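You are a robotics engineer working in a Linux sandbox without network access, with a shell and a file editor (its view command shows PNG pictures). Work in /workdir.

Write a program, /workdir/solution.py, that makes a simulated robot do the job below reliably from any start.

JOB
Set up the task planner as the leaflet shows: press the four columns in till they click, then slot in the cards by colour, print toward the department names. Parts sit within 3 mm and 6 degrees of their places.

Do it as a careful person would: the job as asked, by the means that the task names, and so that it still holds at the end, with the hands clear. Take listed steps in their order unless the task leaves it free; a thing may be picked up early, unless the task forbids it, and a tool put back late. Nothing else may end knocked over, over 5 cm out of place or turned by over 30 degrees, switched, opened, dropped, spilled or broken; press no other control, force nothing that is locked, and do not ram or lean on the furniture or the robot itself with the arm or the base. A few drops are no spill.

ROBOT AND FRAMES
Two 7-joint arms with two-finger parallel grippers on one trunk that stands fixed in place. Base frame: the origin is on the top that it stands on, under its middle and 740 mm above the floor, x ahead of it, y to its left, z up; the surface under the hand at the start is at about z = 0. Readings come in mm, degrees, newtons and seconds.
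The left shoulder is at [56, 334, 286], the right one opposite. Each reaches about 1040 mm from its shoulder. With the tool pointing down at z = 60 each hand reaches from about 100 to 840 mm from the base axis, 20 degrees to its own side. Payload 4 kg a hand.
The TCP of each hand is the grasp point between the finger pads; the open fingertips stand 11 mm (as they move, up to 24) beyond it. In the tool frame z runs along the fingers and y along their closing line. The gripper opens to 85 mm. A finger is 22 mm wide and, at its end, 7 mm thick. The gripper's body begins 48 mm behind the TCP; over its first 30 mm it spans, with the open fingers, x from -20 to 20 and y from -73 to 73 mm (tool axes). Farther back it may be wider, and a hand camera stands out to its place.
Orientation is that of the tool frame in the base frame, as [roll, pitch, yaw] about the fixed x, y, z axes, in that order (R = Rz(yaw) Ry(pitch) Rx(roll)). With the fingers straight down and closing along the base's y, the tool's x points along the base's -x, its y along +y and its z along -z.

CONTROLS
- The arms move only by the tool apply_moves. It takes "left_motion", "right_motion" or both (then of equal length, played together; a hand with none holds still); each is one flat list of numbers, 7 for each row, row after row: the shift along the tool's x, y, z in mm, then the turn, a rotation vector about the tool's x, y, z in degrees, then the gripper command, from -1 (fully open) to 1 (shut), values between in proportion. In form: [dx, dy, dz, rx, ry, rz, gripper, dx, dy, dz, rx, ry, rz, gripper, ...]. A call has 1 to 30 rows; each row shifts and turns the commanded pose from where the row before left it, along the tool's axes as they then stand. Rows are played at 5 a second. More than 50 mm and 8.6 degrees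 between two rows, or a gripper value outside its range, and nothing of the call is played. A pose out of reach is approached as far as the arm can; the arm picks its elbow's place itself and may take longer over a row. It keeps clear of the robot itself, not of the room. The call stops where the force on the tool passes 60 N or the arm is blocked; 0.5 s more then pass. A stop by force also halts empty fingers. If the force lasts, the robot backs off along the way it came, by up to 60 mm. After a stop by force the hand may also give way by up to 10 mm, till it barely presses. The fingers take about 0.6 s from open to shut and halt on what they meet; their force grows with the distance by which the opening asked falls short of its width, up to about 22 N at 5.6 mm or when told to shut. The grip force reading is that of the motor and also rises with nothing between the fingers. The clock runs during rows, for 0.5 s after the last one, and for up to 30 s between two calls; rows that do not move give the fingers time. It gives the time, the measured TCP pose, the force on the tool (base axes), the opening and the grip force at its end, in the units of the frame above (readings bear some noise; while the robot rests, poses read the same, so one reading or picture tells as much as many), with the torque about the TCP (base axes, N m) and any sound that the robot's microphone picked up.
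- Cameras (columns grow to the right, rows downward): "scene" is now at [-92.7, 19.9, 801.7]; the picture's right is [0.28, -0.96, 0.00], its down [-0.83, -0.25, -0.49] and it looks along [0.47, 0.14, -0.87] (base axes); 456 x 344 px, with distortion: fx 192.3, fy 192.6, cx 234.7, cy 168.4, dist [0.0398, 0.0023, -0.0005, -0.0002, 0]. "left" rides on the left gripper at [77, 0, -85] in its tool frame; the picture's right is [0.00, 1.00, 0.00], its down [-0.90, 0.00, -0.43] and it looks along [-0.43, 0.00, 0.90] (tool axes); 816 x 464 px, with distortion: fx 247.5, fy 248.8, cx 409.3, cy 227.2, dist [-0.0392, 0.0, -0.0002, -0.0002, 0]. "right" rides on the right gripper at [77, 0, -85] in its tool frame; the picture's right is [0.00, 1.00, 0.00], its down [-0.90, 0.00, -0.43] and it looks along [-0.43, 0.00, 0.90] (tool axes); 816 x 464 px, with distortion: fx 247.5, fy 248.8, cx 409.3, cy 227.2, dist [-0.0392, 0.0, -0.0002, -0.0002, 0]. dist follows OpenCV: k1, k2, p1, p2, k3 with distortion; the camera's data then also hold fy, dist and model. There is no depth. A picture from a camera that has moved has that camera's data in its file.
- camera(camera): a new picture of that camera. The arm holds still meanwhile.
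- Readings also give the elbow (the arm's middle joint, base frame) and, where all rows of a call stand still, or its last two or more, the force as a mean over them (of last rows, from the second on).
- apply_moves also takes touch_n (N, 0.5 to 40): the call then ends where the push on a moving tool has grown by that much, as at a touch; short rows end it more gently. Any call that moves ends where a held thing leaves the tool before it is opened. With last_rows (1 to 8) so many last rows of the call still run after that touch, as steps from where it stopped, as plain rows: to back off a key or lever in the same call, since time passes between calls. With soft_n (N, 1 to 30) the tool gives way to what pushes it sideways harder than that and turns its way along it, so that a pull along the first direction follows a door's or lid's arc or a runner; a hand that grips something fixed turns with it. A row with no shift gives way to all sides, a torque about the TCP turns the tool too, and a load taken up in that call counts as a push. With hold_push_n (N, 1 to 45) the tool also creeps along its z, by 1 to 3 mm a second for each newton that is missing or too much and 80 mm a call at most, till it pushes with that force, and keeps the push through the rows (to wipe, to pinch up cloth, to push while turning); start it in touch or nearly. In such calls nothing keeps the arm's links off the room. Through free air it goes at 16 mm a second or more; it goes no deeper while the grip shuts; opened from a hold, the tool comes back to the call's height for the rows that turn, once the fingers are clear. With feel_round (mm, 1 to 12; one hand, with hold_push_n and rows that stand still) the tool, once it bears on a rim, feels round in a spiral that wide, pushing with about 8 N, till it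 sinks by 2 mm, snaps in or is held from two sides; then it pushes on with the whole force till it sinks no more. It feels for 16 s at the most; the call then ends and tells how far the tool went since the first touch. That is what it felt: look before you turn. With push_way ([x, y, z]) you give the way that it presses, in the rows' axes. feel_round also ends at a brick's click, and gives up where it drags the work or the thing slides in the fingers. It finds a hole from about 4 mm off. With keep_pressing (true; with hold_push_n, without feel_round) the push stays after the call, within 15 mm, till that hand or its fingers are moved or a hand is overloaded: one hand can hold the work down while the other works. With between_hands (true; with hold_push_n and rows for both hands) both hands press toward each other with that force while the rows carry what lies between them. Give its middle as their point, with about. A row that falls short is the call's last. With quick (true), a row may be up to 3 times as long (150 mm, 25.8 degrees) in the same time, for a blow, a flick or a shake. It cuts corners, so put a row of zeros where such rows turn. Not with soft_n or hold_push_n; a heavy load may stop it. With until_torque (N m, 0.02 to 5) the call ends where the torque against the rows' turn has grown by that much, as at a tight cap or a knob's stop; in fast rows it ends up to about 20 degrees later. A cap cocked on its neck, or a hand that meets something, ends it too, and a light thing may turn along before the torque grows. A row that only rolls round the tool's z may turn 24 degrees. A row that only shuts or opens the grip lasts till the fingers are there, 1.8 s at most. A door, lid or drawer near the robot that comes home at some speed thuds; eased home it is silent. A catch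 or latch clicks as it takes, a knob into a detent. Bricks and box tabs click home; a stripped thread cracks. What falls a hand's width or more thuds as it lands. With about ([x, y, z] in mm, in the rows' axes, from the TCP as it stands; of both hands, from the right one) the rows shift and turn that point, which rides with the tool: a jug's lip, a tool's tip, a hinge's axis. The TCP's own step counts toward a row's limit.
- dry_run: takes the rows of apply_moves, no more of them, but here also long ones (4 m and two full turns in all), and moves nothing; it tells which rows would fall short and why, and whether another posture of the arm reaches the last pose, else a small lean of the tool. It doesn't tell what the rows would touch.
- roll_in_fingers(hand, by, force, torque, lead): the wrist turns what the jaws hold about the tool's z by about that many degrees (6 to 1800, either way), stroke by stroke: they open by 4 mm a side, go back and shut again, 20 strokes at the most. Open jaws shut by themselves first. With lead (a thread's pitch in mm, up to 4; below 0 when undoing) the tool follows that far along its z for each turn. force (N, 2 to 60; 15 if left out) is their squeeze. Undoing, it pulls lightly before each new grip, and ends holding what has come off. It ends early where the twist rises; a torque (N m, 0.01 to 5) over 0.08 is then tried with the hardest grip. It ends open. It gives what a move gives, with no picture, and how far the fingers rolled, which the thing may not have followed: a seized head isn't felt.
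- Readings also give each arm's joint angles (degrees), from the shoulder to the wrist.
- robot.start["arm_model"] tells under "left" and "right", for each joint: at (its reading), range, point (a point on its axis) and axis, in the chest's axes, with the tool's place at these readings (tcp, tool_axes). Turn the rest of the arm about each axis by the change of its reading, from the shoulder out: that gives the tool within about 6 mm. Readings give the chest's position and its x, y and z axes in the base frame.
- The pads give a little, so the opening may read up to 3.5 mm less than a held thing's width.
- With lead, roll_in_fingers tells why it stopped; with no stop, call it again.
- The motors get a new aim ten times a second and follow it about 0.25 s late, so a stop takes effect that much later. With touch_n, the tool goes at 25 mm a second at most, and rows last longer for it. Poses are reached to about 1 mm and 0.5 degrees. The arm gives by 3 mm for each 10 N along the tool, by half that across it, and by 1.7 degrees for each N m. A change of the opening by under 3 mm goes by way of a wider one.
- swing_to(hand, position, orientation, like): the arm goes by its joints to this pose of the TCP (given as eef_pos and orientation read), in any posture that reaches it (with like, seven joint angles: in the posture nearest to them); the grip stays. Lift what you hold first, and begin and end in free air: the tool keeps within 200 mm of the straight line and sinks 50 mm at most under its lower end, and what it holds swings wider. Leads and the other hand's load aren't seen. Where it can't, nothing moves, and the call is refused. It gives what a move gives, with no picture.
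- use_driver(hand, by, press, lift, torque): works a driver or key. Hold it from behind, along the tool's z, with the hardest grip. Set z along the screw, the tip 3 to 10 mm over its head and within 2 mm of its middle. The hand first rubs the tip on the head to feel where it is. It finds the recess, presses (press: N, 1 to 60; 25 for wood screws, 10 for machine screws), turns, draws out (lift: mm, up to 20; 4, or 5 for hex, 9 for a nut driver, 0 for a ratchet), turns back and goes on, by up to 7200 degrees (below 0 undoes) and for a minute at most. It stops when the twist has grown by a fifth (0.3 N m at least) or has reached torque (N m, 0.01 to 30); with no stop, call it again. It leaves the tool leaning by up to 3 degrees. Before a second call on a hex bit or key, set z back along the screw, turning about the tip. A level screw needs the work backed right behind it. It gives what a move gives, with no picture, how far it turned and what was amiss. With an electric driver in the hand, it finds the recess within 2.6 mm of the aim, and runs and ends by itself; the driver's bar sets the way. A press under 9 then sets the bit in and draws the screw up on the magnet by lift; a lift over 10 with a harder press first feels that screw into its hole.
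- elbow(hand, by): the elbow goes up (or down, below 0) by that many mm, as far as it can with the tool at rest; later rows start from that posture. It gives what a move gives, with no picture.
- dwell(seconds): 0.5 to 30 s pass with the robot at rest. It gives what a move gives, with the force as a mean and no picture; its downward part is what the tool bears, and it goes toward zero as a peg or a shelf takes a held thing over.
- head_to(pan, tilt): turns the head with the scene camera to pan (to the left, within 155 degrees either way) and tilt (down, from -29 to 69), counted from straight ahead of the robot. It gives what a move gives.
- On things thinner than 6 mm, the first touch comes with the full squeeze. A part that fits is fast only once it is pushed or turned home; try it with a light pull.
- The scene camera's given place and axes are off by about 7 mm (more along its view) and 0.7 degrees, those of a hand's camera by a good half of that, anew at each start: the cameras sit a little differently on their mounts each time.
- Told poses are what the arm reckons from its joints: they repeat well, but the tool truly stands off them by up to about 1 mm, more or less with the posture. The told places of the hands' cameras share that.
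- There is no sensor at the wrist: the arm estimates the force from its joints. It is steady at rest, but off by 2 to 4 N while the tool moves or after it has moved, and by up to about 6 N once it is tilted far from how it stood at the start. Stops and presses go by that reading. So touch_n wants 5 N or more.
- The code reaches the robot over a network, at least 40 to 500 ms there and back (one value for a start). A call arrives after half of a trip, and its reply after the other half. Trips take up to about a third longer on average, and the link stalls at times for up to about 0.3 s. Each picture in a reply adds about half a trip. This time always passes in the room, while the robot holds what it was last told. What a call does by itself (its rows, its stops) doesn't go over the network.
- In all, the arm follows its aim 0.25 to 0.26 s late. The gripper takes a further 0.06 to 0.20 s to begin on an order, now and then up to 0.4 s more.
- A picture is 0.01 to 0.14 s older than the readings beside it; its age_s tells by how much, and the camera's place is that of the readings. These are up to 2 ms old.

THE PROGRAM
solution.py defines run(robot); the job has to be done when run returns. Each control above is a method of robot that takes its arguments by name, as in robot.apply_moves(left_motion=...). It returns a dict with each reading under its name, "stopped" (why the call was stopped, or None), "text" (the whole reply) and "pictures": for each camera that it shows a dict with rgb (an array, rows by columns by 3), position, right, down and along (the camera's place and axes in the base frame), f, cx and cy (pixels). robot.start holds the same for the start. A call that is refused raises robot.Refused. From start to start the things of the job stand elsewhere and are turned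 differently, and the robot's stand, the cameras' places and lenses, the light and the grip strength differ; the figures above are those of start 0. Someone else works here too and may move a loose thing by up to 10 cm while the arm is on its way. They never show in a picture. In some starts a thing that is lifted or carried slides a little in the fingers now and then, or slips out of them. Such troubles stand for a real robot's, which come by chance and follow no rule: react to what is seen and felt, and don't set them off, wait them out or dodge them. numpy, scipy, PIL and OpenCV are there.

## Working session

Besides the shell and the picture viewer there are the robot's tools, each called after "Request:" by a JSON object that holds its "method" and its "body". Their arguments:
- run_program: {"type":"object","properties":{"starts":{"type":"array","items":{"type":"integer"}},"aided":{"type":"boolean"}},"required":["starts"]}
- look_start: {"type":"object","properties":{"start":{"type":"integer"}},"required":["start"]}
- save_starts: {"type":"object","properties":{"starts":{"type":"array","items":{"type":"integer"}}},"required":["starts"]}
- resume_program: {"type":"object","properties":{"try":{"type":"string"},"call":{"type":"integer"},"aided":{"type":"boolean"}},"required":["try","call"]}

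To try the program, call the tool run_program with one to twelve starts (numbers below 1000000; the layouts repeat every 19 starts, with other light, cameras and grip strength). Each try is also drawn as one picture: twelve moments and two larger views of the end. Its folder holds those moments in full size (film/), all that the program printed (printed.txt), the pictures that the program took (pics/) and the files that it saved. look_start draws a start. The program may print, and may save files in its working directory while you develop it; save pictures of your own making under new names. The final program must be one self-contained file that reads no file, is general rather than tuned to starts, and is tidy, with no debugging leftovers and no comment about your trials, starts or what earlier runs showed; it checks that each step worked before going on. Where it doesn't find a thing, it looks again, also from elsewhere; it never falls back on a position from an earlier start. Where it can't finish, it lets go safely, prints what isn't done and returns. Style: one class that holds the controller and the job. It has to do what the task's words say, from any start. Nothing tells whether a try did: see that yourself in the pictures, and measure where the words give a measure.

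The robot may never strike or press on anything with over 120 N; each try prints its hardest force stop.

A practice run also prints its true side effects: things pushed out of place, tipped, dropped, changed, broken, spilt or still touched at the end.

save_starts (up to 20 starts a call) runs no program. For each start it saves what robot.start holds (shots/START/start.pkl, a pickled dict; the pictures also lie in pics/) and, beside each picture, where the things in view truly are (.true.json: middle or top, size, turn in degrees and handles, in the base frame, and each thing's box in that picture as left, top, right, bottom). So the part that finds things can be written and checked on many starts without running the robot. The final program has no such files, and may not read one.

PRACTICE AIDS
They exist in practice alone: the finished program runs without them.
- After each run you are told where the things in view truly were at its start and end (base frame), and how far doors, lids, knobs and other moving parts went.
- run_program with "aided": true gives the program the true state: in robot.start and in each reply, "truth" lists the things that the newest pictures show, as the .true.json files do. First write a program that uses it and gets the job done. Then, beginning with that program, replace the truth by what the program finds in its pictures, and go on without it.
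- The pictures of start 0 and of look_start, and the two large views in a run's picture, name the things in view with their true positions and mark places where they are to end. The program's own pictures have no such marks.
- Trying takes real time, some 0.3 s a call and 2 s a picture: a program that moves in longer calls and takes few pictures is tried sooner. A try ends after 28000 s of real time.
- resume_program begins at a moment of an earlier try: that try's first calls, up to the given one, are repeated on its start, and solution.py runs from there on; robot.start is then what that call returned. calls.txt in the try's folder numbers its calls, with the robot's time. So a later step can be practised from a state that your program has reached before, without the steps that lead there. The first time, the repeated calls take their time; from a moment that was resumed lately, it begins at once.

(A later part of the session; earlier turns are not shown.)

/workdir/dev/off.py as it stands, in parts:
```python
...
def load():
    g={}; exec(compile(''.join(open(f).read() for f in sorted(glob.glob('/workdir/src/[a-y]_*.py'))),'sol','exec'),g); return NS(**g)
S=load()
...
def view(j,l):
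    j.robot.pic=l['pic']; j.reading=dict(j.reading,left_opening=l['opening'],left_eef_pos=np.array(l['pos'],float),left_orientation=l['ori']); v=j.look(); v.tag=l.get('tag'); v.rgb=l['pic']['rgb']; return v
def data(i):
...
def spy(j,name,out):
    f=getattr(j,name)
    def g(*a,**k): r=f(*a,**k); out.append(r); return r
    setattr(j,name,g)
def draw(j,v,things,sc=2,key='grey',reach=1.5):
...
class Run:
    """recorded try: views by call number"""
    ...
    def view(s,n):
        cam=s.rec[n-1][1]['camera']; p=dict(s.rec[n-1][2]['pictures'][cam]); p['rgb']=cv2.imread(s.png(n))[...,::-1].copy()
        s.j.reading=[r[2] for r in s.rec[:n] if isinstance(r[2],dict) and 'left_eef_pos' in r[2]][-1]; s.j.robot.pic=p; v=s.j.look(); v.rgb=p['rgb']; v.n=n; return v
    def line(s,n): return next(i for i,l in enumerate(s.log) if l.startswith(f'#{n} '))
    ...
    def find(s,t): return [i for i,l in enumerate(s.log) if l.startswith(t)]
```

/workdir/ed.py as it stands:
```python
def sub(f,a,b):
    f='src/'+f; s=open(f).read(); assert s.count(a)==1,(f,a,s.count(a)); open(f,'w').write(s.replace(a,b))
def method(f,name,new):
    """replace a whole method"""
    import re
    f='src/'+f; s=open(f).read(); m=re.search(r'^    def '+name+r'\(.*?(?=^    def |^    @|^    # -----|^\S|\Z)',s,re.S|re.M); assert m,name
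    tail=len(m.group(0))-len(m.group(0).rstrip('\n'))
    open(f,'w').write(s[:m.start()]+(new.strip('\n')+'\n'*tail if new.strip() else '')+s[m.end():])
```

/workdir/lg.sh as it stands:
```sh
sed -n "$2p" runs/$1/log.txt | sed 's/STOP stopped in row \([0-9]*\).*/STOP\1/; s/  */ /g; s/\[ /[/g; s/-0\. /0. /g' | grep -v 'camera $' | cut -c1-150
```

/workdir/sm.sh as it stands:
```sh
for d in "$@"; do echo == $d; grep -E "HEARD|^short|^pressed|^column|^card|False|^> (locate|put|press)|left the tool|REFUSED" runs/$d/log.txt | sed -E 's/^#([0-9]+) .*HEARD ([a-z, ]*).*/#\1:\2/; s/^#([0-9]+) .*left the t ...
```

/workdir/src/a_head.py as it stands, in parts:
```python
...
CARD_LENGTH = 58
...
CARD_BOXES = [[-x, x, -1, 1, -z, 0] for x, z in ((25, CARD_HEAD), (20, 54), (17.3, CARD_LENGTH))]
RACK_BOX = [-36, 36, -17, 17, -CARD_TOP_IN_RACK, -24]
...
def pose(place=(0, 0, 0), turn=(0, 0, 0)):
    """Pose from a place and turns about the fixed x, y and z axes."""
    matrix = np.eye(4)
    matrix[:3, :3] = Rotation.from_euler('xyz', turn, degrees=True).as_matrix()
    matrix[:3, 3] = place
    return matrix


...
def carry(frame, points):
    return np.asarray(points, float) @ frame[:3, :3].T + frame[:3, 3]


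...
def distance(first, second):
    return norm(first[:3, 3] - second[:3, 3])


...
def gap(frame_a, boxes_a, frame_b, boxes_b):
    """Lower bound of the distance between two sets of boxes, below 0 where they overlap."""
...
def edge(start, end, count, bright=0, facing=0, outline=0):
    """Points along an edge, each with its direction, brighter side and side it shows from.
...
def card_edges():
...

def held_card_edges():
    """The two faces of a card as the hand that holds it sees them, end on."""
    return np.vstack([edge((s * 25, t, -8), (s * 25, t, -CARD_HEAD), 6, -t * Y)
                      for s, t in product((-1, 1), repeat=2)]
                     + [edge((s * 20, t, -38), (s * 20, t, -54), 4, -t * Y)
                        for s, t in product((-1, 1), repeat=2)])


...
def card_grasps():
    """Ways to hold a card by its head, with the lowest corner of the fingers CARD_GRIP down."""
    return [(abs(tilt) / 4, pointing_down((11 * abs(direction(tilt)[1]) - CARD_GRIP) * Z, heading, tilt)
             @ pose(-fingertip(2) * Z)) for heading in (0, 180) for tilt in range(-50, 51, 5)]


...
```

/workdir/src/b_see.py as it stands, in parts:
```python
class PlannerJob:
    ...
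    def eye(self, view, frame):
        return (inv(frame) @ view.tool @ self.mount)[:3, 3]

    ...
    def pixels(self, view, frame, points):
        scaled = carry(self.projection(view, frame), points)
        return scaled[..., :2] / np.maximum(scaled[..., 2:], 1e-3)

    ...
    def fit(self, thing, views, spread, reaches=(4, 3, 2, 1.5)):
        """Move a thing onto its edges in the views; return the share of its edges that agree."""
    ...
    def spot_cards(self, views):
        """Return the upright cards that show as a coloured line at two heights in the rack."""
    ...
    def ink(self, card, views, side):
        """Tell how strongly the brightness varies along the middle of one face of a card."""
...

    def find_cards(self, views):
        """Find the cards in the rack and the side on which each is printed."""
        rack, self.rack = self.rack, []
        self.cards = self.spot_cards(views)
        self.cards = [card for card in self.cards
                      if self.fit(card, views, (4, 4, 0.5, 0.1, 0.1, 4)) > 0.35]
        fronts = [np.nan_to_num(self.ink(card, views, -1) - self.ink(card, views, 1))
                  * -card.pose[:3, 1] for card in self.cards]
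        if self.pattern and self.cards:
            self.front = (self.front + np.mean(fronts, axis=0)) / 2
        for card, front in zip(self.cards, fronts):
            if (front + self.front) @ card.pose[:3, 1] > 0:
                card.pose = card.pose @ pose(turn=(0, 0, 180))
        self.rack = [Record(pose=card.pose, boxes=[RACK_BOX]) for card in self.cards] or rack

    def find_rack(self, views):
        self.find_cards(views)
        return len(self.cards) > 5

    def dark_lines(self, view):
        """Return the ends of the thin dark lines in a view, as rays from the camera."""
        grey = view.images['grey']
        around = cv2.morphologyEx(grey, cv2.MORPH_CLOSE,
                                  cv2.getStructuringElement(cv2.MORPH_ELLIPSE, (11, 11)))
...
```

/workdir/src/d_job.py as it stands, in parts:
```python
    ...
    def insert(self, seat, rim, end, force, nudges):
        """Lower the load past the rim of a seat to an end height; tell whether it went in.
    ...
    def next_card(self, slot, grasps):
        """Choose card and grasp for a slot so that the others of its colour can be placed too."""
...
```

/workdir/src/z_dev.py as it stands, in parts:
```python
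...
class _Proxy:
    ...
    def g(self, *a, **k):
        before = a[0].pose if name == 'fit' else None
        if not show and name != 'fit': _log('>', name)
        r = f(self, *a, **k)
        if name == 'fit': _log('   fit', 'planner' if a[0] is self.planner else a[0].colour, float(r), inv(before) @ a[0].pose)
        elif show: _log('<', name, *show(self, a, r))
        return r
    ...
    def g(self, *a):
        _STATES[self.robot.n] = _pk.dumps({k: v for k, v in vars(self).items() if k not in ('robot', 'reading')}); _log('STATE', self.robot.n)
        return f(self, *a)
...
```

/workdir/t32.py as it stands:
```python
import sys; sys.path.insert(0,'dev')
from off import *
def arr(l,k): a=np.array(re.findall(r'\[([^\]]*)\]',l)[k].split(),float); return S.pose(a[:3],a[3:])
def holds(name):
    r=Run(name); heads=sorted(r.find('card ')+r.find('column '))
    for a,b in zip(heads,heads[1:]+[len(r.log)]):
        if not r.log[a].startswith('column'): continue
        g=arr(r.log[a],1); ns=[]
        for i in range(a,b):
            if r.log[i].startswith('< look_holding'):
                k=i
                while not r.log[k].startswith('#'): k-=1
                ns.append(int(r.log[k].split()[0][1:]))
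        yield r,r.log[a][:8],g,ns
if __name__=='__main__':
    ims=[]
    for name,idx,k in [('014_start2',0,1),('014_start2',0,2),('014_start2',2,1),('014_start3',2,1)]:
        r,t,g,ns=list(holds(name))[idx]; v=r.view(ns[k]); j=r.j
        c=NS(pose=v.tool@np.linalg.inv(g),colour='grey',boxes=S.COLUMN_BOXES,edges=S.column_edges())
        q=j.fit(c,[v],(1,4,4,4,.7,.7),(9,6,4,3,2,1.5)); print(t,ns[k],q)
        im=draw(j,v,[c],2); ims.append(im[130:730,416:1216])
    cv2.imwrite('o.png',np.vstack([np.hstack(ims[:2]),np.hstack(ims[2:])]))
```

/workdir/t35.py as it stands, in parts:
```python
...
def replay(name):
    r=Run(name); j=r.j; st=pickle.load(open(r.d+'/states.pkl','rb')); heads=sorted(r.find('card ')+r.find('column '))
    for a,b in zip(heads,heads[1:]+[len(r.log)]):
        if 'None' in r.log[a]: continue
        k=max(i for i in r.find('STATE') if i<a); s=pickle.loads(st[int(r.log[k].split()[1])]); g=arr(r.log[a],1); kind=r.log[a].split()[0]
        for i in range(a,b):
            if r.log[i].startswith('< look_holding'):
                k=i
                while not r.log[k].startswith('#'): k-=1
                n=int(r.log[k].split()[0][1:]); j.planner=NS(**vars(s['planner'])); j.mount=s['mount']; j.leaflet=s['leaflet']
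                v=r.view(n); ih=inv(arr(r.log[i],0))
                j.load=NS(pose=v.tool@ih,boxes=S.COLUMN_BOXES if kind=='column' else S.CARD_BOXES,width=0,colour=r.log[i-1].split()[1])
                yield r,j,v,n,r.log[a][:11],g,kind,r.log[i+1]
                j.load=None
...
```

Request:
{"method": "run_program", "body": {"starts": [5,4,13,15], "aided": true}}

```text
start 5: the program ran to its end; ended at 1262 s after 577 calls; force stops 0; side effects: none; picture: runs/015_start5/film.png
truly, at the start (base frame, mm): planner base middle [348.0, 168.0, 8.0], turned -96.0 degrees; red planner card middle [251.0, -118.0, 36.0], turned -84.0 degrees; yellow planner card middle [193.0, -194.0, 36.0], turned -84.0 degrees; blue planner card middle [310.0, -42.0, 36.0], turned -84.0 degrees; green planner card middle [225.0, -191.0, 36.0], turned -84.0 degrees; red planner card middle [179.0, -55.0, 36.0], turned -84.0 degrees; red planner card middle [284.0, -115.0, 36.0], turned -84.0 degrees; green planner card middle [324.0, -181.0, 36.0], turned -84.0 degrees; yellow planner card middle [212.0, -52.0, 36.0], turned -84.0 degrees; yellow planner card middle [258.0, -188.0, 36.0], turned -84.0 degrees; blue planner card middle [186.0, -125.0, 36.0], turned -84.0 degrees; green planner card middle [317.0, -112.0, 36.0], turned -84.0 degrees; green planner card middle [244.0, -48.0, 36.0], turned -84.0 degrees; blue planner card middle [291.0, -184.0, 36.0], turned -84.0 degrees; yellow planner card middle [219.0, -121.0, 36.0], turned -84.0 degrees; red planner card middle [277.0, -45.0, 36.0], turned -84.0 degrees
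truly, at the end (base frame, mm): planner base middle [348.0, 168.0, 8.0], turned -96.0 degrees; red planner card middle [417.0, 269.0, 86.0], turned -97.0 degrees; yellow planner card middle [364.0, 57.0, 72.0], turned -96.0 degrees; blue planner card middle [311.0, -48.0, 54.0], turned -84.0 degrees; green planner card middle [393.0, 54.0, 86.0], turned -96.0 degrees; red planner card middle [388.0, 272.0, 72.0], turned -96.0 degrees; red planner card middle [380.0, 201.0, 72.0], turned -96.0 degrees; green planner card middle [335.0, 61.0, 58.0], turned -97.0 degrees; yellow planner card middle [359.0, 275.0, 58.0], turned -96.0 degrees; yellow planner card middle [314.0, 135.0, 44.0], turned -96.0 degrees; blue planner card middle [351.0, 204.0, 58.0], turned -96.0 degrees; green planner card middle [372.0, 129.0, 72.0], turned -97.0 degrees; green planner card middle [343.0, 132.0, 58.0], turned -97.0 degrees; blue planner card middle [400.0, 126.0, 86.0], turned -97.0 degrees; yellow planner card middle [408.0, 197.0, 86.0], turned -96.0 degrees; red planner card middle [306.0, 64.0, 44.0], turned -97.0 degrees
Not done: no card in column 1, row 1
real 876 sim 1262.0 calls 577 {'snap': 6, 'pop': 2, 'left the tool': 1, 'pick False': 2, 'insert False': 1, 'short': 18, 'locate_': 4, 'press_at': 4, 'REFUSED': 1}

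start 4: the program ran to its end; ended at 1161 s after 540 calls; force stops 0; side effects: none; picture: runs/015_start4/film.png
truly, at the start (base frame, mm): planner base middle [210.0, 529.0, 8.0], turned -151.0 degrees; red planner card middle [306.0, 213.0, 36.0], turned -96.0 degrees; yellow planner card middle [232.0, 150.0, 36.0], turned -96.0 degrees; blue planner card middle [379.0, 275.0, 36.0], turned -96.0 degrees; green planner card middle [265.0, 147.0, 36.0], turned -96.0 degrees; red planner card middle [248.0, 289.0, 36.0], turned -96.0 degrees; red planner card middle [339.0, 209.0, 36.0], turned -96.0 degrees; green planner card middle [364.0, 136.0, 36.0], turned -96.0 degrees; yellow planner card middle [281.0, 286.0, 36.0], turned -96.0 degrees; yellow planner card middle [298.0, 143.0, 36.0], turned -96.0 degrees; blue planner card middle [240.0, 220.0, 36.0], turned -96.0 degrees; green planner card middle [371.0, 205.0, 36.0], turned -96.0 degrees; green planner card middle [313.0, 282.0, 36.0], turned -96.0 degrees; blue planner card middle [331.0, 139.0, 36.0], turned -96.0 degrees; yellow planner card middle [273.0, 216.0, 36.0], turned -96.0 degrees; red planner card middle [346.0, 279.0, 36.0], turned -96.0 degrees
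truly, at the end (base frame, mm): planner base middle [210.0, 529.0, 8.0], turned -151.0 degrees; red planner card middle [100.0, 504.0, 44.0], turned -151.0 degrees; green planner card middle [114.0, 478.0, 58.0], turned -151.0 degrees; yellow planner card middle [128.0, 453.0, 72.0], turned -151.0 degrees; yellow planner card middle [163.0, 538.0, 44.0], turned -151.0 degrees; green planner card middle [191.0, 487.0, 72.0], turned -152.0 degrees; green planner card middle [141.0, 427.0, 86.0], turned -151.0 degrees; blue planner card middle [205.0, 462.0, 86.0], turned -152.0 degrees; slotted column middle [184.0, 500.0, 50.0], turned -152.0 degrees; slotted column middle [311.0, 569.0, 50.0], turned -151.0 degrees; slotted column middle [121.0, 465.0, 50.0], turned -151.0 degrees; slotted column middle [248.0, 534.0, 50.0], turned -152.0 degrees; card holder middle [305.0, 213.0, 21.0], turned -96.0 degrees; column parts board middle [348.0, 806.0, 3.0], turned -90.0 degrees
The planner is set up.
real 821 sim 1160.5 calls 540 {'snap': 7, 'pop': 3, 'left the tool': 1, 'pick False': 1, 'short': 20, 'locate_': 1, 'press_at': 4}

start 13: the program ran to its end; ended at 965 s after 511 calls; force stops 0; side effects: none; picture: runs/015_start13/film.png
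truly, at the start (base frame, mm): planner base middle [281.0, 203.0, 8.0], turned -88.0 degrees; red planner card middle [254.0, -74.0, 36.0], turned -86.0 degrees; yellow planner card middle [193.0, -148.0, 36.0], turned -86.0 degrees; blue planner card middle [316.0, 0.0, 36.0], turned -86.0 degrees; green planner card middle [225.0, -146.0, 36.0], turned -86.0 degrees; red planner card middle [184.0, -8.0, 36.0], turned -86.0 degrees; red planner card middle [287.0, -72.0, 36.0], turned -86.0 degrees; green planner card middle [324.0, -139.0, 36.0], turned -86.0 degrees; yellow planner card middle [217.0, -6.0, 36.0], turned -86.0 degrees; yellow planner card middle [258.0, -144.0, 36.0], turned -86.0 degrees; blue planner card middle [188.0, -78.0, 36.0], turned -86.0 degrees; green planner card middle [320.0, -70.0, 36.0], turned -86.0 degrees; green planner card middle [250.0, -4.0, 36.0], turned -86.0 degrees; blue planner card middle [291.0, -141.0, 36.0], turned -86.0 degrees; yellow planner card middle [221.0, -76.0, 36.0], turned -86.0 degrees; red planner card middle [283.0, -2.0, 36.0], turned -86.0 degrees
truly, at the end (base frame, mm): planner base middle [281.0, 203.0, 8.0], turned -88.0 degrees; red planner card middle [305.0, 312.0, 72.0], turned -88.0 degrees; yellow planner card middle [312.0, 96.0, 72.0], turned -88.0 degrees; blue planner card middle [248.0, 310.0, 44.0], turned -88.0 degrees; green planner card middle [284.0, 94.0, 58.0], turned -89.0 degrees; red planner card middle [335.0, 313.0, 86.0], turned -88.0 degrees; red planner card middle [255.0, 94.0, 44.0], turned -88.0 degrees; green planner card middle [342.0, 97.0, 86.0], turned -88.0 degrees; yellow planner card middle [337.0, 241.0, 86.0], turned -88.0 degrees; yellow planner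 card middle [253.0, 166.0, 44.0], turned -88.0 degrees; blue planner card middle [339.0, 168.0, 86.0], turned -88.0 degrees; green planner card middle [281.0, 167.0, 58.0], turned -88.0 degrees; green planner card middle [310.0, 167.0, 72.0], turned -88.0 degrees; blue planner card middle [280.0, 239.0, 58.0], turned -88.0 degrees; yellow planner card middle [277.0, 310.0, 58.0], turned -88.0 degrees; red planner card middle [308.0, 239.0, 72.0], turned -88.0 degrees
The planner is set up.
real 697 sim 964.9 calls 511 {'snap': 6, 'pop': 2, 'left the tool': 1, 'short': 20, 'locate_': 1, 'press_at': 4}

start 15: the program ran to its end; ended at 1033 s after 520 calls; force stops 0; side effects: none; picture: runs/015_start15/film.png
truly, at the start (base frame, mm): planner base middle [238.0, 161.0, 8.0], turned -95.0 degrees; red planner card middle [265.0, -125.0, 36.0], turned -90.0 degrees; yellow planner card middle [199.0, -195.0, 36.0], turned -90.0 degrees; blue planner card middle [331.0, -55.0, 36.0], turned -90.0 degrees; green planner card middle [232.0, -195.0, 36.0], turned -90.0 degrees; red planner card middle [199.0, -55.0, 36.0], turned -90.0 degrees; red planner card middle [298.0, -125.0, 36.0], turned -90.0 degrees; green planner card middle [331.0, -195.0, 36.0], turned -90.0 degrees; yellow planner card middle [232.0, -55.0, 36.0], turned -90.0 degrees; yellow planner card middle [265.0, -195.0, 36.0], turned -90.0 degrees; blue planner card middle [199.0, -125.0, 36.0], turned -90.0 degrees; green planner card middle [331.0, -125.0, 36.0], turned -90.0 degrees; green planner card middle [265.0, -55.0, 36.0], turned -90.0 degrees; blue planner card middle [298.0, -195.0, 36.0], turned -90.0 degrees; yellow planner card middle [232.0, -125.0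, 36.0], turned -90.0 degrees; red planner card middle [298.0, -55.0, 36.0], turned -90.0 degrees
truly, at the end (base frame, mm): planner base middle [238.0, 161.0, 8.0], turned -95.0 degrees; red planner card middle [303.0, 264.0, 86.0], turned -94.0 degrees; yellow planner card middle [298.0, 192.0, 86.0], turned -95.0 degrees; blue planner card middle [217.0, 271.0, 44.0], turned -95.0 degrees; green planner card middle [286.0, 49.0, 86.0], turned -94.0 degrees; red planner card middle [268.0, 195.0, 72.0], turned -95.0 degrees; red planner card middle [199.0, 56.0, 44.0], turned -95.0 degrees; green planner card middle [263.0, 123.0, 72.0], turned -95.0 degrees; yellow planner card middle [245.0, 269.0, 58.0], turned -94.0 degrees; yellow planner card middle [257.0, 51.0, 72.0], turned -95.0 degrees; blue planner card middle [240.0, 198.0, 58.0], turned -95.0 degrees; green planner card middle [234.0, 125.0, 58.0], turned -95.0 degrees; green planner card middle [228.0, 53.0, 58.0], turned -96.0 degrees; blue planner card middle [292.0, 120.0, 86.0], turned -94.0 degrees; yellow planner card middle [205.0, 128.0, 44.0], turned -94.0 degrees; red planner card middle [275.0, 266.0, 72.0], turned -94.0 degrees
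The planner is set up.
real 730 sim 1033.1 calls 520 {'snap': 5, 'pop': 1, 'short': 20, 'locate_': 1, 'press_at': 4}
```

```bash
cd /workdir; sh sm.sh 015_start5 015_start4 015_start13 015_start15 | cut -c1-900; grep -n "^card (0, 0)" runs/015_start5/log.txt; n=$(grep -n "^card (0, 0)" runs/015_start5/log.txt | head -1 | cut -d: -f1); sh lg.sh 015_start5 $n,$((n+62))
```

```text
== 015_start5
locate_cards | column 3 t-35. pick False pick False locate_columns find_columns False [164.3 488.4 6.6 -3.9 3.2 131.6] [370.4 408.5 4.8 -0.6 0.2 -90.5] [370.3 503.2 4.7 -1.2 0.4 -90.1] | column 2 t-35. R #104:snap s-0.3 | column 3 t25. #129:snap s0.2 | column 1 #151:snap s-0.3 #152:pop | column  #174:snap s-0.4 #175:pop press_at #183:snap p-1.7T press_at p-0.9T press_at #199:snap p-1.2T press_at p-0.6T | c03 s17.9 p-0.6T | c13 s17.9 p-0.7T | c23 s18.0 p-0.9T | c33 s18.3 p-1.1T | c02 s18.1 p-0.4T | c12 s18.2 p-0.4T | c22 s18.1 p-0.6T | c32 s17.7 p-0.3T | c01 s17.7 p-0.2T | c11 #415:LOST insert False put_back locate_planner find_base False locate_cards | c11 t5. s18.4 p-0.2T | c21 s17.5 p-0.3T | c31 s18.8 p-0.5T card (0, 0) None None | c2 s18.3 p-0.7T | c3 s18.3 p-0.9T put_back 
== 015_start4
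locate_cards find_columns False [275. 758.9 6.8 0.2 0.8 -89.2] [420.5 759.8 6.7 0.8 0.6 -89.5] [255.5 872.7 6.6 0.8 -0.7 61.6] find_columns False [276. 758.8 6.5 -0. 0.5 -89.3] [255.8 872.7 6.5 0.5 -0.6 61.4] [421.1 758.2 5. 0.7 -0.9 -89.5] find_columns False [276. 758.8 6.5 -0. 0.5 -89.3] [256. 872.2 6.6 0.2 -0. 61.5] [421.1 758.2 4.9 0.7 -0.9 -89.5] | column 3 t35. #77:snap s1.5 | column 2 t25. #100:snap s0.6 #101:pop | column 1 #123:snap s0.2 #124:pop | column  t-5. #145:snap s0.6 #146:pop press_at #154:snap p-0.9T press_at #162:snap p-1.9T press_at #170:snap p-2.4T press_at p-2.3T | c03 s18.0 p-1.7T | c13 s18.1 p-1.0T | c23 t10. s17.2 p-1.5T | c33 t25. s17.8 p-1.6T | c02 s17.9 p-0.9T | c12 s18.2 p-1.1T | c22 t10. s18.8 p-1.2T | c32 t35. #344:LOST pick False s18.0 p-1.1T | c01 t-5. s18.5 p-1.3T | c11 s18.6 p-1.2T | c21 t5. s18.1 p-1.2T | c31 t25. s17.3 p-1.5T | c0 t20. s34.6 s18.2 p-2
== 015_start13
locate_cards | column 3 t30. #70:snap s0.0 | column 2 #93:snap s-0.2 | column 1 t5. #115:snap s-0.1 | column  t5. #137:snap s-1.1 #138:pop press_at #140:LOST p-1.6T press_at p-1.4T press_at #162:snap p-1.3T press_at p-1.6T | c03 s18.1 p-1.2T | c13 s17.8 p-1.2T | c23 s18.3 p-1.4T | c33 s17.8 p-1.6T | c02 s18.4 p-0.9T | c12 #297:pop s29.0 s18.0 #306:snap p-1.1T | c22 s17.9 p-1.3T | c32 s18.1 p-0.9T | c01 t25. s17.6 p-2.0T | c11 t10. s17.9 p-1.5T | c21 s18.1 p-0.9T | c31 s16.8 p-1.1T | c0 t30. s18.6 p-1.9T | c2 t5. s18.0 p-1.3T | c3 s17.7 p-1.2T put_back 
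== 015_start15
locate_cards find_columns False [332.3 412.5 4.9 -0.5 1. -97.7] [351.8 546.1 5.9 -0.2 -0.1 -82.4] [175.5 571. 5.7 0. -0.1 175.5] find_columns False [332.3 411.9 6.7 0.2 0.1 -98.3] [175.5 571.2 6. -0.1 -0.1 175.5] [351.6 546.1 6.2 -0.1 -0.1 -82.4] | column  t40. s8.1 #81:snap s0.9 | column 1 t5. #103:snap s-0.2 #104:pop | column 2 #126:snap s-1.0 | column 3 t5. #149:snap s0.4 press_at #158:snap p-1.3T press_at p-1.1T press_at p-1.0T press_at p-1.0T | c03 s17.8 p-0.4T | c13 s18.0 p-0.4T | c23 s18.3 p-1.0T | c33 s17.8 p-0.7T | c02 t15. s18.3 p-0.2T | c12 s18.1 p-0.5T | c22 s18.3 p-0.4T | c32 s18.1 p-0.4T | c01 t25. s17.3 p-0.4T | c11 t10. s18.8 p-0.7T | c21 s18.5 p-0.2T | c31 s18.7 p-0.7T | c0 t30. s18.5 p-0.6T | c2 t5. s18.0 p-0.4T | c3 s17.9 p-0.8T put_back 
948:card (0, 0) None None
card (0, 0) None None
STATE 530
card (2, 0) [256.3 -186.2 66. 0. 0. -84.8] [0. 0. 5.5 180. 0. 0. ]
#531 apply 4 t 1172.50 [331.2 61.4 151.2] F [-0.2 -0.2 -0.7] o 17.90 
#532 apply 1 t 1173.40 [330.7 61.5 158.4] F [0.1 -1. -1.6] o 17.90 
#533 swing 0 t 1176.30 [256.7 -187.5 158.2] F [-0.4 0.2 -0.9] o 17.90 J [64 41 -10 76 7 64 11] 
#534 apply 4 t 1177.80 [256.8 -186.8 107.5] F [-0.6 -0.6 0.3] o 17.90 
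 fit yellow 0.98 [0. 0.6 0. 0. 0. 0.2]
< sight True
#536 apply 4 t 1180.10 [257.3 -187.7 96.3] F [0.6 -0.2 -0.9] o 17.90 
#537 apply 7 8 t 1182.20 [257.4 -187.3 70.9] F [0. -0.1 0.8] o 17.90 
#538 apply 4 t 1184.10 [257.4 -187.3 71. ] F [0.3 0. -0.1] o 2.10 
#539 apply 7 t 1186.30 [256.9 -188.1 121.2] F [0.2 -1.4 -2. ] o 2.10 
< pick True
#540 apply 4 t 1187.80 [257.1 -187.2 197.6] F [-0.8 -0.7 -0.9] o 2.10 
#541 swing 0 t 1191.20 [313.7 136.4 198.4] F [-0.8 -1.6 -1.2] o 2.10 J [28 10 -10 118 2 52 57] 
#542 apply 2 t 1192.40 [313.7 136.1 198.3] F [-0.4 -0.7 -1.6] o 2.10 
 fit yellow 1.00 [0. -0.4 0. 0. 0. 0. ]
< look_holding [0. 0.4 5.5 -180. 0. 0. ]
 fit planner 0.87 [0.6 -0.5 0.1 0. 0. 0. ]
#544 apply 16 8 t 1197.30 [314.1 135.8 131.3] F [-0.3 -0.6 -0.7] o 2.10 
 fit yellow 1.00 [0. -0.1 0. 0. 0. 0. ]
< look_holding [0. 0.4 5.5 -180. 0. 0. ]
 fit planner 0.78 [-0.4 0. 0.3 0. 0. 0.1]
#546 apply 3 t 1199.60 [314.2 136.3 125.4] F [-0.5 -0.5 -0.8] o 2.10 
#547 apply 2 t 1200.70 [313. 135.9 125.5] F [-0.1 -0.4 -0.7] o 2.10 
#548 apply 19 6 t 1205.20 [314. 135.6 97.5] F [-0.6 -0.5 0. ] o 2.10 
short 18.30 4
< insert True
> release
#549 apply 4 t 1206.80 [314. 135.6 97.7] F [-0.7 -0.3 0. ] o 8.10 
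#550 apply 4 t 1208.30 [313.3 135. 127.7] F [0.2 -0.9 -2.1] o 8.10 
#551 apply 2 t 1209.50 [310.2 136.1 125.8] F [0.6 -0.8 0.1] o 0.00 
#552 apply 19 8 t 1213.80 [310.7 135.7 97. ] F [0.1 -0.6 0.9] o 0.00 STOP18
pressed -0.70 True 4
#553 apply 5 t 1215.70 [310.5 136.1 136.9] F [-0.5 -0.1 -1.8] o 0.00 
STATE 553
card (3, 0) [276.9 -44.4 66.4 0. 0. -84.6] [0. 0. 5.5 180. 0. 0. ]
#554 apply 4 t 1217.50 [310.4 136. 136.6] F [0.3 -0.3 -2.1] o 17.90 
#555 apply 1 t 1218.50 [309.9 136.4 158.3] F [0. -1.6 -1.1] o 17.90 
#556 swing 0 t 1221.30 [276.9 -46.5 158. ] F [-0.5 -0.7 -0.2] o 17.90 J [52 27 -11 101 7 52 18] 
#557 apply 4 t 1223.00 [276.8 -45.8 108.3] F [0.6 -0.5 -0.4] o 17.90 
 fit red 0.88 [0. -0.7 0. 0. 0. 0. ]
< sight True
#559 apply 4 t 1225.20 [276.9 -45.9 96.8] F [0.1 -1. -0.1] o 17.90 
#560 apply 7 8 t 1227.40 [276.4 -45.5 71.8] F [-0.2 -1.3 1.9] o 17.90 
#561 apply 4 t 1229.30 [276.4 -45.5 72. ] F [-0.4 -0.9 0.8] o 2.10 
#562 apply 7 t 1231.50 [276.3 -46.1 121.8] F [-0.9 -1.3 -0.4] o 2.10 
< pick True
#563 apply 4 t 1233.20 [276.7 -46.1 198.2] F [-0.6 -0.4 -1.3] o 2.10 
#564 swing 0 t 1235.70 [305.5 64.1 199. ] F [-0.7 -0.1 -1.3] o 2.10 J [37 15 -13 111 4 54 45] 
#565 apply 2 t 1236.90 [305.3 63.8 198.8] F [-0.6 -1.4 -0.2] o 2.10 
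 fit red 1.00 [0. -0.3 0. 0. 0. 0. ]
< look_holding [0. 0.3 5.5 180. 0. 0. ]
 fit planner 0.84 [0. 0.5 -0.2 0. 0. -0.1]
#567 apply 16 8 t 1241.80 [304.8 63.6 131.1] F [-0.7 -1. -0.4] o 2.10 
 fit red 1.00 [0. 0. 0. 0. 0. -0.]
```

```bash
cd /workdir && n=$(grep -n "^card (1, 1)" runs/015_start5/log.txt | head -1 | cut -d: -f1); sh lg.sh 015_start5 $n,$((n+18)); n=$(grep -n "^column 3" runs/015_start5/log.txt | head -1 | cut -d: -f1); sh lg.sh 015_start5 $n,$((n+26)); grep -n -B12 -A3 REFUSED runs/015_start5/log.txt | cut -c1-140 | sed 's/  */ /g'; grep -n "^#140 " runs/015_start13/log.txt | cut -c1-250; grep -B8 -A10 "^#297 " runs/015_start13/log.txt | sed 's/  */ /g' | cut -c1-130
```

```text
card (1, 1) [309.8 -41.1 65.2 0. 0. -84.8] [0. 0. 5.5 180. 0. 0. ]
#405 apply 4 t 886.60 [355.8 276.1 151.2] F [-0.5 -0.3 -1.4] o 17.90 
#406 apply 1 t 887.60 [355.9 276. 158.3] F [-1.1 -0.2 -1.9] o 17.90 
#407 swing 0 t 891.70 [310. -42.2 158.4] F [0.8 -0.3 -1.1] o 17.90 J [48 29 -11 99 7 54 23] 
#408 apply 4 t 893.30 [310.2 -42.4 106.9] F [-1.3 -1.1 -0.9] o 17.90 
 fit blue 0.96 [0. -0.9 0. 0. 0. 0.1]
< sight True
#410 apply 4 t 895.50 [309.1 -42.5 96. ] F [-0.9 -0.6 -0.2] o 17.90 
#411 apply 7 8 t 897.60 [309.3 -42.1 70. ] F [-1.4 -0.9 -1.2] o 17.90 
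#412 apply 4 t 899.50 [309.3 -42.2 70.2] F [-0.6 -0.1 -0.7] o 2.10 
#413 apply 7 t 901.70 [309.3 -42.3 120.5] F [-0.3 0. -2.7] o 2.10 
< pick True
#414 apply 4 t 903.30 [309. -42.3 198.3] F [1.7 -0.7 -1.8] o 0.00 
#415 swing 0 t 904.30 [309.1 -42.6 198.1] F [0.5 -0.6 -1.3] o 0.00 J [48 26 -13 95 6 60 23] STOP stopped (left hand): the held thing left the tool; th
#416 swing 0 t 907.70 [349.4 203.7 198.8] F [-1.9 -1.3 -1.9] o 0.00 J [14 9 -11 119 2 52 70] 
#417 apply 2 t 908.90 [349.4 203.7 198.8] F [-1.7 -0.5 -1.1] o 0.00 
< insert False
> put_back
column 3 [176.4 324.5 4.2 -3.3 0.2 -176.1] [0. 24.1 66.9 -180. -35. -90. ]
#51 apply 4 t 133.10 [207.5 -121.5 198.1] F [0.8 0.5 -2.1] o 72.30 
#52 swing 0 t 138.90 [10.8 -17.6 368.1] F [0.7 -0.5 -1.3] o 72.30 J [97 5 -2 90 0 85 -30] 
#53 swing 0 t 144.50 [178.9 295.5 159. ] F [0.4 -2. 0.6] o 72.30 J [114 36 77 139 -5 57 -122] 
#54 apply 2 t 145.60 [178.8 295.4 159. ] F [0. -2.3 0.7] o 72.30 
 fit grey 0.96 [1.8 0.8 -1.2 -0.7 -0.4 0.3]
#56 apply 4 t 148.10 [177.6 294. 118. ] F [-0.1 -1. 0. ] o 72.30 
 fit grey 0.93 [-0.1 -0.4 -0.4 -0.5 -0.3 -0.1]
< sight True
#58 apply 3 t 150.20 [177.7 294.2 112.4] F [-1. -0.8 2.2] o 72.30 
#59 apply 12 8 t 153.30 [177.9 293.4 67. ] F [-0.4 -0.8 1.4] o 72.30 
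#60 apply 4 t 155.10 [177.8 293.6 67.3] F [-0.5 -1.3 0.1] o 59.30 
#61 apply 4 t 156.90 [177.8 293.6 67.3] F [-0.3 -0.9 0. ] o 72.80 
#62 apply 7 t 159.00 [177.6 293. 116.8] F [-0.3 -0.7 0.1] o 72.80 
< pick False
#63 apply 4 t 160.60 [177.6 293.1 116.7] F [-0.1 -0.8 0.5] o 72.80 
#64 apply 3 t 162.00 [178. 293.4 156.5] F [-0.9 -1.1 -0.3] o 72.80 
 fit grey 0.88 [0.6 0.3 0.6 0.8 0.3 -0.2]
#66 apply 3 t 164.10 [177. 294.6 117.8] F [-0.5 -0.8 0.6] o 72.80 
 fit grey 0.85 [-0.1 -0.4 -0.6 -0.2 -0.3 0. ]
< sight True
#68 apply 3 t 166.20 [177.2 294. 112.5] F [-0.1 -0.6 1.4] o 72.80 
#69 apply 2 t 167.40 [177.2 294. 112.5] F [0. -0.3 1.1] o 72.80 
157- fit grey 0.95 [ 0.4 1.5 -1.2 -0.3 0.1 0.4]
158-#87 apply 4 t 215.70 [177.2 280.1 122.4] F [-0.4 -1.4 1.6] o 72.00 
159-#88 camera 
160- fit grey 0.91 [-0.2 -0.3 -0.5 -0.4 0.1 0. ]
161-< sight True
162-#89 apply 3 t 217.70 [177.4 279.9 116.9] F [ 0. -1.5 1.1] o 72.00 
163-#90 apply 12 8 t 220.90 [177.3 279.9 71.7] F [-0.6 -1.4 1.3] o 72.00 
164-#91 apply 4 t 222.70 [177.4 279.4 71.8] F [-0.4 -2. 0.6] o 55.90 
165-#92 apply 7 t 224.80 [177.2 279.2 121.9] F [-0.5 -1.2 -1.4] o 55.90 
166-< pick True
167-#93 apply 4 t 226.40 [177.3 279.5 208.5] F [ 0.1 -1.8 -1.1] o 55.90 
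168-#94 apply 2 t 227.60 [177.6 279.5 243.2] F [-1.7 -2.2 -0.2] o 55.90 
169:#95 swing_to REFUSED it found no way there; nothing moved
170-#96 apply 6 t 230.00 [300.1 228.8 242.6] F [-0.9 -1. -0.8] o 55.90 
171-#97 swing 0 t 238.90 [285.7 61.3 367.8] F [ 0.6 0.1 -1.9] o 55.90 J [48 5 -2 90 0 85 14] 
172-#98 swing 0 t 246.30 [395.9 126.3 241.8] F [-1.9 0.1 -0.1] o 55.90 J [ 2 47 -44 71 10 102 142] 
314:#140 apply 4  t 297.30 [301.5 313.  101.7] F [-2.7  0.8 -0.1] o 0.00   STOP stopped in row 4 (left hand): the held thing left the tool; the commanded pose is now the measured one
 fit planner 0.91 [-0.1 0.4 0.2 -0. 0. -0.1]
#293 apply 10 8 t 574.40 [307.9 240.3 160.1] F [-1.8 0. -1.5] o 2.00 
#294 camera 
 fit red 1.00 [ 0. -0. 0. 0. -0. -0.]
< look_holding [ -0. 0.3 5.5 180. 0. 0. ]
 fit planner 0.89 [-0. -0.1 -0.1 0. 0. -0. ]
#295 apply 3 t 576.20 [308.1 240.3 153.9] F [-2.2 -0.6 -0.7] o 2.00 
#296 apply 2 t 577.20 [307.5 240.5 153.9] F [-3.4 -1.1 -0.8] o 2.00 
#297 apply 19 6 t 580.80 [307.7 240.2 136.1] F [-1.7 -0.9 -1.1] o 2.00 HEARD pop STOP stopped in row 15 (left hand): the force on 
short 29.00 3
#298 apply 6 t 582.60 [307.6 240.2 159. ] F [-2. -0.5 -0.5] o 2.00 
#299 camera 
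 fit red 1.00 [ 0. 0. 0. 0. -0. -0.]
< look_holding [ -0. 0.3 5.5 180. 0. 0. ]
 fit planner 0.86 [ 0.1 0.1 0.2 0. -0. 0. ]
#300 apply 3 t 584.50 [307.7 238.3 153.3] F [-1.9 -0.3 -0.4] o 2.00 
#301 apply 2 t 585.40 [307.7 238.4 153.4] F [-1.8 -0.4 -0.7] o 2.00 
#302 apply 19 6 t 589.80 [307.6 238.4 125.3] F [-0.4 -0.1 -1.9] o 2.00 
short 18.00 3
```

View /workdir/runs/015_start5/film.png

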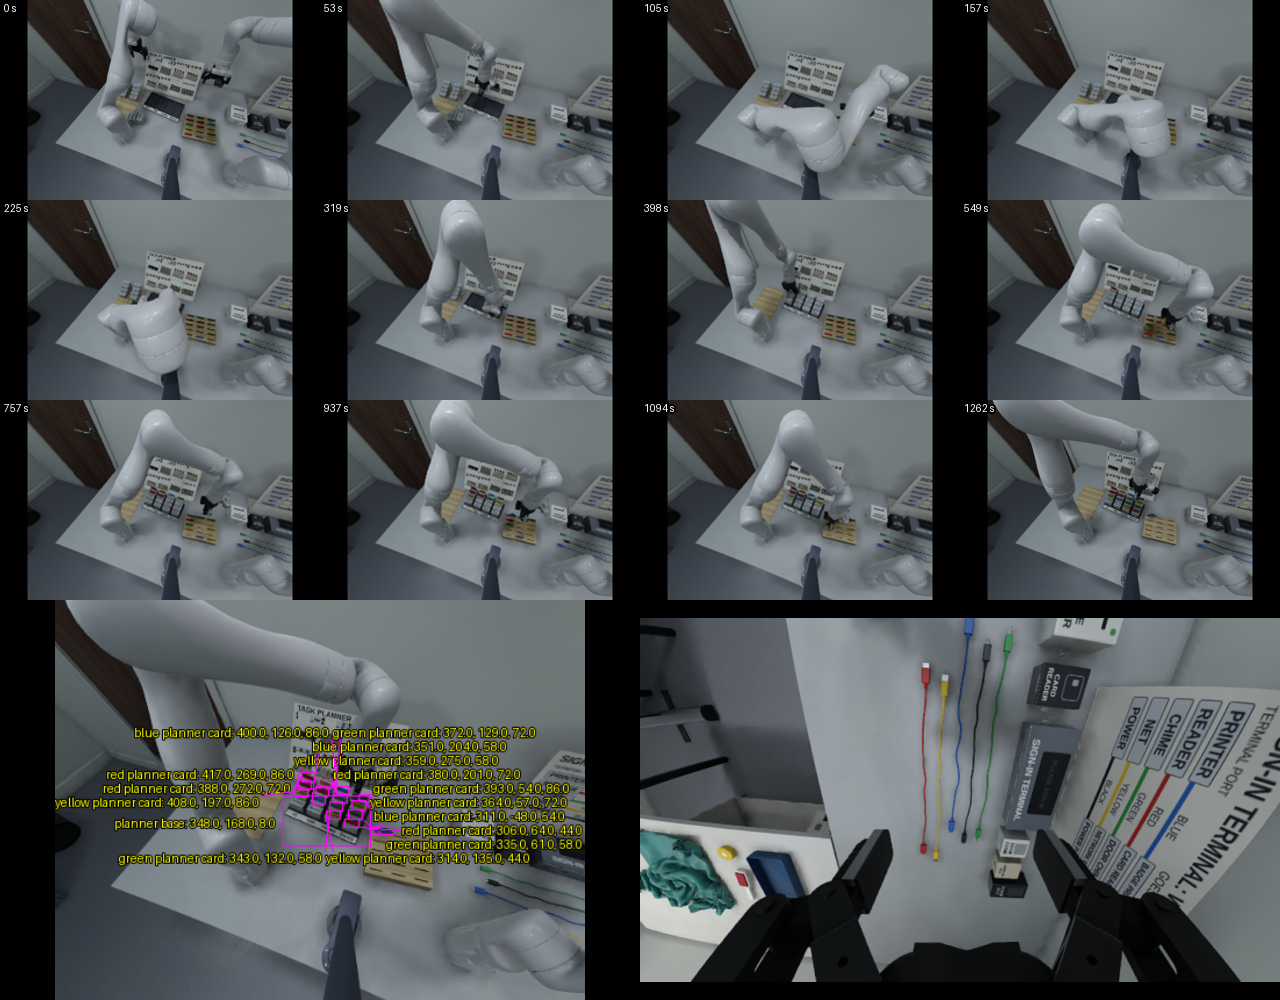

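```bash
cd /workdir && cat > t37.py <<'E'
import sys; sys.path.insert(0,'dev')
from off import *
r=Run('015_start5')
for n in range(412,419):
    res=r.rec[n-1][2]; print(n,res.get('t'),res.get('left_eef_pos'),res.get('left_opening'),[(t['centre'],t['tilt']) for t in res.get('truth',[]) if 'blue' in t['name'] and abs(t['centre'][0]-310)<15 and abs(t['centre'][1]+45)<30])
i=[k for k in r.find('> locate_cards')][-1]; ns=[n for n in r.cams if r.line(n)>i][:4]; ims=[]
for n in ns:
    v=r.view(n); u=r.j.pixels(v,np.eye(4),np.array([[311,-48,54.]]))[0].astype(int); im=cv2.copyMakeBorder(v.rgb[...,::-1],100,100,100,100,0)[u[1]+20:u[1]+180,u[0]:u[0]+200]
    ims.append(cv2.resize(im,None,fx=2,fy=2,interpolation=cv2.INTER_CUBIC)[::-1,::-1])
cv2.imwrite('o.png',np.hstack(ims)); print(ns,[t for t in r.rec[ns[0]-1][2]['truth'] if 'blue' in t['name']][:1])
E
python3 t37.py
```

```text
412 899.5 [309.3, -42.2, 70.2] 2.1 [([309.0, -42.0, 36.0], 0)]
413 901.7 [309.3, -42.3, 120.5] 2.1 [([310.0, -42.0, 86.0], 0)]
414 903.3 [309.0, -42.3, 198.3] 0.0 [([312.0, -48.0, 54.0], 43)]
415 904.3 [309.1, -42.6, 198.1] 0.0 [([312.0, -48.0, 54.0], 43)]
416 907.7 [349.4, 203.7, 198.8] 0.0 [([312.0, -48.0, 54.0], 43)]
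417 908.9 [349.4, 203.7, 198.8] 0.0 [([312.0, -48.0, 54.0], 43)]
418 915.0 [356.5, 166.6, 258.3] 0.0 [([312.0, -48.0, 54.0], 43)]
[426, 429, 433, 437] [{'name': 'blue planner card', 'centre': [312.0, -48.0, 54.0], 'size': [50.0, 2.0, 58.0], 'yaw': -87.0, 'tilt': 43, 'foot_top_z': [16.0, 93.0]}]
```

View /workdir/o.png

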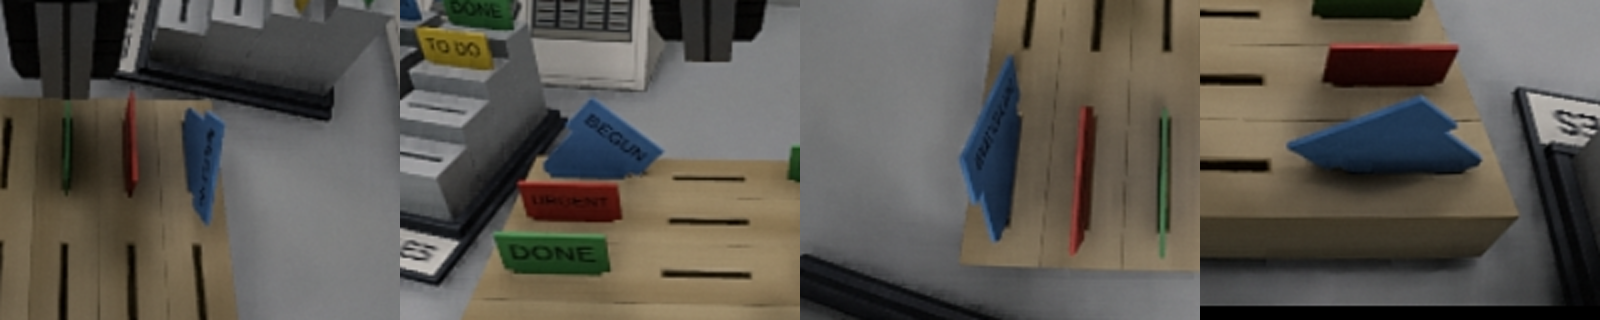

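```bash
cd /workdir && cat > t38.py <<'E'
import sys; sys.path.insert(0,'dev')
from off import *
for name in sys.argv[1:]:
    r=Run(name); out=[]; N=0
    for i in r.find('< pick'):
        n=int(r.log[i-1].split()[0][1:]); res=r.rec[n-2][2]
        if res['left_opening']>4: continue
        p0=np.array(res['left_eef_pos']); T=[t for t in res['truth'] if 'card' in t['name']]; N+=1
        def rel(res):
            P=S.pose(res['left_eef_pos'],res['left_orientation']); c=[t for t in res['truth'] if 'card' in t['name']]
            if not c: return None
            t=min(c,key=lambda t:np.linalg.norm(t['centre']-S.carry(P,(0,0,34.5)))); return S.carry(np.linalg.inv(P),t['centre']),t['tilt']
        last=rel(res)[0]; k=n; t0=res['t']
        while k<=len(r.rec):
            nm,kw,res=r.rec[k-1]
            if isinstance(res,dict) and 'left_eef_pos' in res:
                if res['left_opening']>4: break
                if res['left_opening']<1: out.append(f"LOST@{k-n}({res['t']-t0:.0f}s)"); break
                e=rel(res)
                if e and np.linalg.norm(e[0]-last)<20:
                    if np.linalg.norm(e[0]-last)>2.8: out.append(f"{k-n}{nm[0]}({res['t']-t0:.0f}s){(e[0]-last).round().astype(int).tolist()}r{e[1]}")
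                    last=e[0]
            k+=1
    print(name,N,' '.join(out))
E
python3 t38.py 014_start0 014_start1 014_start2 014_start3 014_start4 015_start4 015_start5 015_start13 015_start15 013_start0 012_start0
```

```text
014_start0 16 2s(11s)[-1, -1, 7]r0 1a(4s)[0, 0, 4]r0 2s(11s)[-1, -1, 4]r0 LOST@0(2s)
014_start1 15 
014_start2 17 LOST@0(2s) 2s(10s)[1, -1, 4]r1 2s(10s)[0, 0, 3]r0 LOST@0(2s) 1a(4s)[0, 0, 7]r1
014_start3 15 0a(2s)[1, 0, 3]r0
014_start4 24 2s(10s)[0, -1, 5]r0 LOST@0(2s) 3s(8s)[4, 0, 6]r1 3s(14s)[3, 0, 9]r0 24s(31s)[-4, 0, 2]r2 0a(2s)[-3, 0, 2]r2 0a(2s)[-4, -1, 3]r3 16s(32s)[-2, 0, 2]r2
015_start4 16 LOST@0(2s) 2s(9s)[0, 0, 6]r19
015_start5 15 2s(8s)[0, 1, 6]r0 LOST@1(4s)
015_start13 15 
015_start15 15 
013_start0 0 Traceback (most recent call last):
  File "/workdir/t38.py", line 6, in <module>
    n=int(r.log[i-1].split()[0][1:]); res=r.rec[n-2][2]
ValueError: invalid literal for int() with base 10: 'it'
```

```bash
cd /workdir && python3 - <<'E'
from ed import *
f='a_head.py'
sub(f,'''def held_card_edges():''','''def askew_card(place, side):
    """A card that has dropped back into its place of the rack with only one corner."""
    frame = place.pose @ pose((7 * side, 0, -11), (0, 42 * side, 0)) @ pose(CARD_LENGTH / 2 * Z)
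    tongue = [edge((s * 20, t, -28), (s * 20, t, -54), 6, -s * X - t * Y, 0, -1)
              for s, t in product((-1, 1), repeat=2)]
    return Record(pose=frame, colour=place.colour, boxes=CARD_BOXES, width=2,
                  edges=np.vstack([card_edges(), *tongue]))


def held_card_edges():''')
f='b_see.py'
method(f,'find_cards','''
    def find_cards(self, views):
        """Find the cards in the rack, upright or askew, and the side on which each is printed."""
        self.cards = self.spot_cards(views)
        fits = [(self.fit(card, views, (4, 4, 0.5, 0.1, 0.1, 4)), card) for card in self.cards]
        askew = [askew_card(place, side) for place in self.rack for side in (-1, 1)]
        fits += [(self.fit(card, views, (4, 3, 4, 6, 6, 3), (8, 5, 3, 2, 1.5)) - 0.15, card)
                 for card in askew]
        self.cards = []
        for share, card in sorted(fits, key=lambda fit: -fit[0]):
            if share > 0.35 and all(gap(card.pose, CARD_BOXES[1], other.pose, CARD_BOXES[1]) > 2
                                    for other in self.cards):
                self.cards.append(card)
        fronts = [np.nan_to_num(self.ink(card, views, -1) - self.ink(card, views, 1))
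                  * -card.pose[:3, 1] for card in self.cards]
        if self.pattern and self.cards:
            self.front = (self.front + np.mean(fronts, axis=0)) / 2
        for card, front in zip(self.cards, fronts):
            if (front + self.front) @ card.pose[:3, 1] > 0:
                card.pose = card.pose @ pose(turn=(0, 0, 180))
            if card.pose[2, 2] > 0.99 and all(distance(card.pose, place.pose) > 12 for place in self.rack):
                self.rack.append(Record(pose=card.pose, colour=card.colour, boxes=[RACK_BOX]))
''')
E
cat > t39.py <<'E'
from t32 import *
r=Run('015_start5'); j=r.j; st=pickle.load(open(r.d+'/states.pkl','rb')); s=pickle.loads(st[404])
for k in ('planner','leaflet','mount','pattern','cards','front','slotted','filled'): setattr(j,k,s[k])
s0=pickle.loads(st[min(st)]); j.rack=[NS(pose=c.pose,colour=c.colour,boxes=[S.RACK_BOX]) for c in s0['cards']]
i=[k for k in r.find('> locate_cards')][-1]; ns=[n for n in r.cams if r.line(n)>i][:12]; V=[r.view(n) for n in ns]
for m in (4,8):
    q=[]; spy(j,'fit',q); t=time.time(); j.find_cards(V[:m]); del j.fit; print(np.round(q,2),time.time()-t)
    for c in j.cards: print(c.colour,S.carry(c.pose,(0,0,-29)).round(1),S.Rotation.from_matrix(c.pose[:3,:3]).as_euler('xyz',degrees=True).round(1))
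c=[c for c in j.cards if c.pose[2,2]<.9][0]
ims=[]
for v in V[:4]:
    u=j.pixels(v,c.pose,np.array([[0,0,-29.]]))[0].astype(int)*3; im=cv2.copyMakeBorder(draw(j,v,[c],3,'blue')[::-1,::-1],200,200,200,200,0)[u[1]:u[1]+400,u[0]:u[0]+400]; ims.append(im[::-1,::-1])
cv2.imwrite('o.png',np.hstack(ims))
for slot in [(1,1),(0,0)]:
    j.cards=[c]; j.slotted=[k for k in j.pattern if k!=slot]; cc,g=j.next_card(slot,S.card_grasps()); print(g is not None and S.Rotation.from_matrix(g[:3,:3]).as_euler('xyz',degrees=True))
E
python3 t39.py
```

```text
[0.7  0.11 0.13 0.13 0.76 0.74 0.78 0.77 0.31 0.29 0.   0.   0.02 0.   0.   0.   0.48 0.1  0.05 0.03 0.25 0.28 0.32 0.07 0.19 0.24 0.   0.09 0.11 0.15 0.   0.   0.08 0.93 0.18 0.17 0.   0.  ] 4.823131799697876
green [ 322.9 -180.    36.4] [ -0.   -0.  -85.8]
blue [311.2 -47.2  54.8] [ -2.9  41.2 -86.4]
blue [ 184.2 -122.3   36.2] [ -0.   -0.  -84.8]
yellow [ 256.5 -186.2   36.5] [ -0.    0.  -85.2]
green [243.8 -47.1  36.5] [ -0.    0.  -84.5]
red [277.7 -44.7  36.4] [ -0.    0.  -83.3]
[0.75 0.79 0.78 0.87 0.74 0.39 0.25 0.   0.   0.03 0.   0.   0.   0.11 0.08 0.08 0.08 0.36 0.31 0.19 0.08 0.29 0.25 0.   0.09 0.3  0.24 0.   0.   0.05 0.93 0.27 0.25 0.   0.  ] 6.854452848434448
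green [ 322.7 -180.    36.6] [ -0.   -0.  -85.3]
yellow [ 256.4 -186.1   36.8] [  0.   -0.  -85.3]
blue [311.4 -47.2  54.9] [ -2.7  41.5 -86.6]
green [243.8 -47.2  37.2] [  0.    0.  -84.6]
red [277.4 -44.3  36.8] [ -0.    0.  -84.1]
blue [ 184.2 -122.7   36.3] [  0.  -0. -85.]
[180. -15.  -0.]
[180. -15.  -0.]
```

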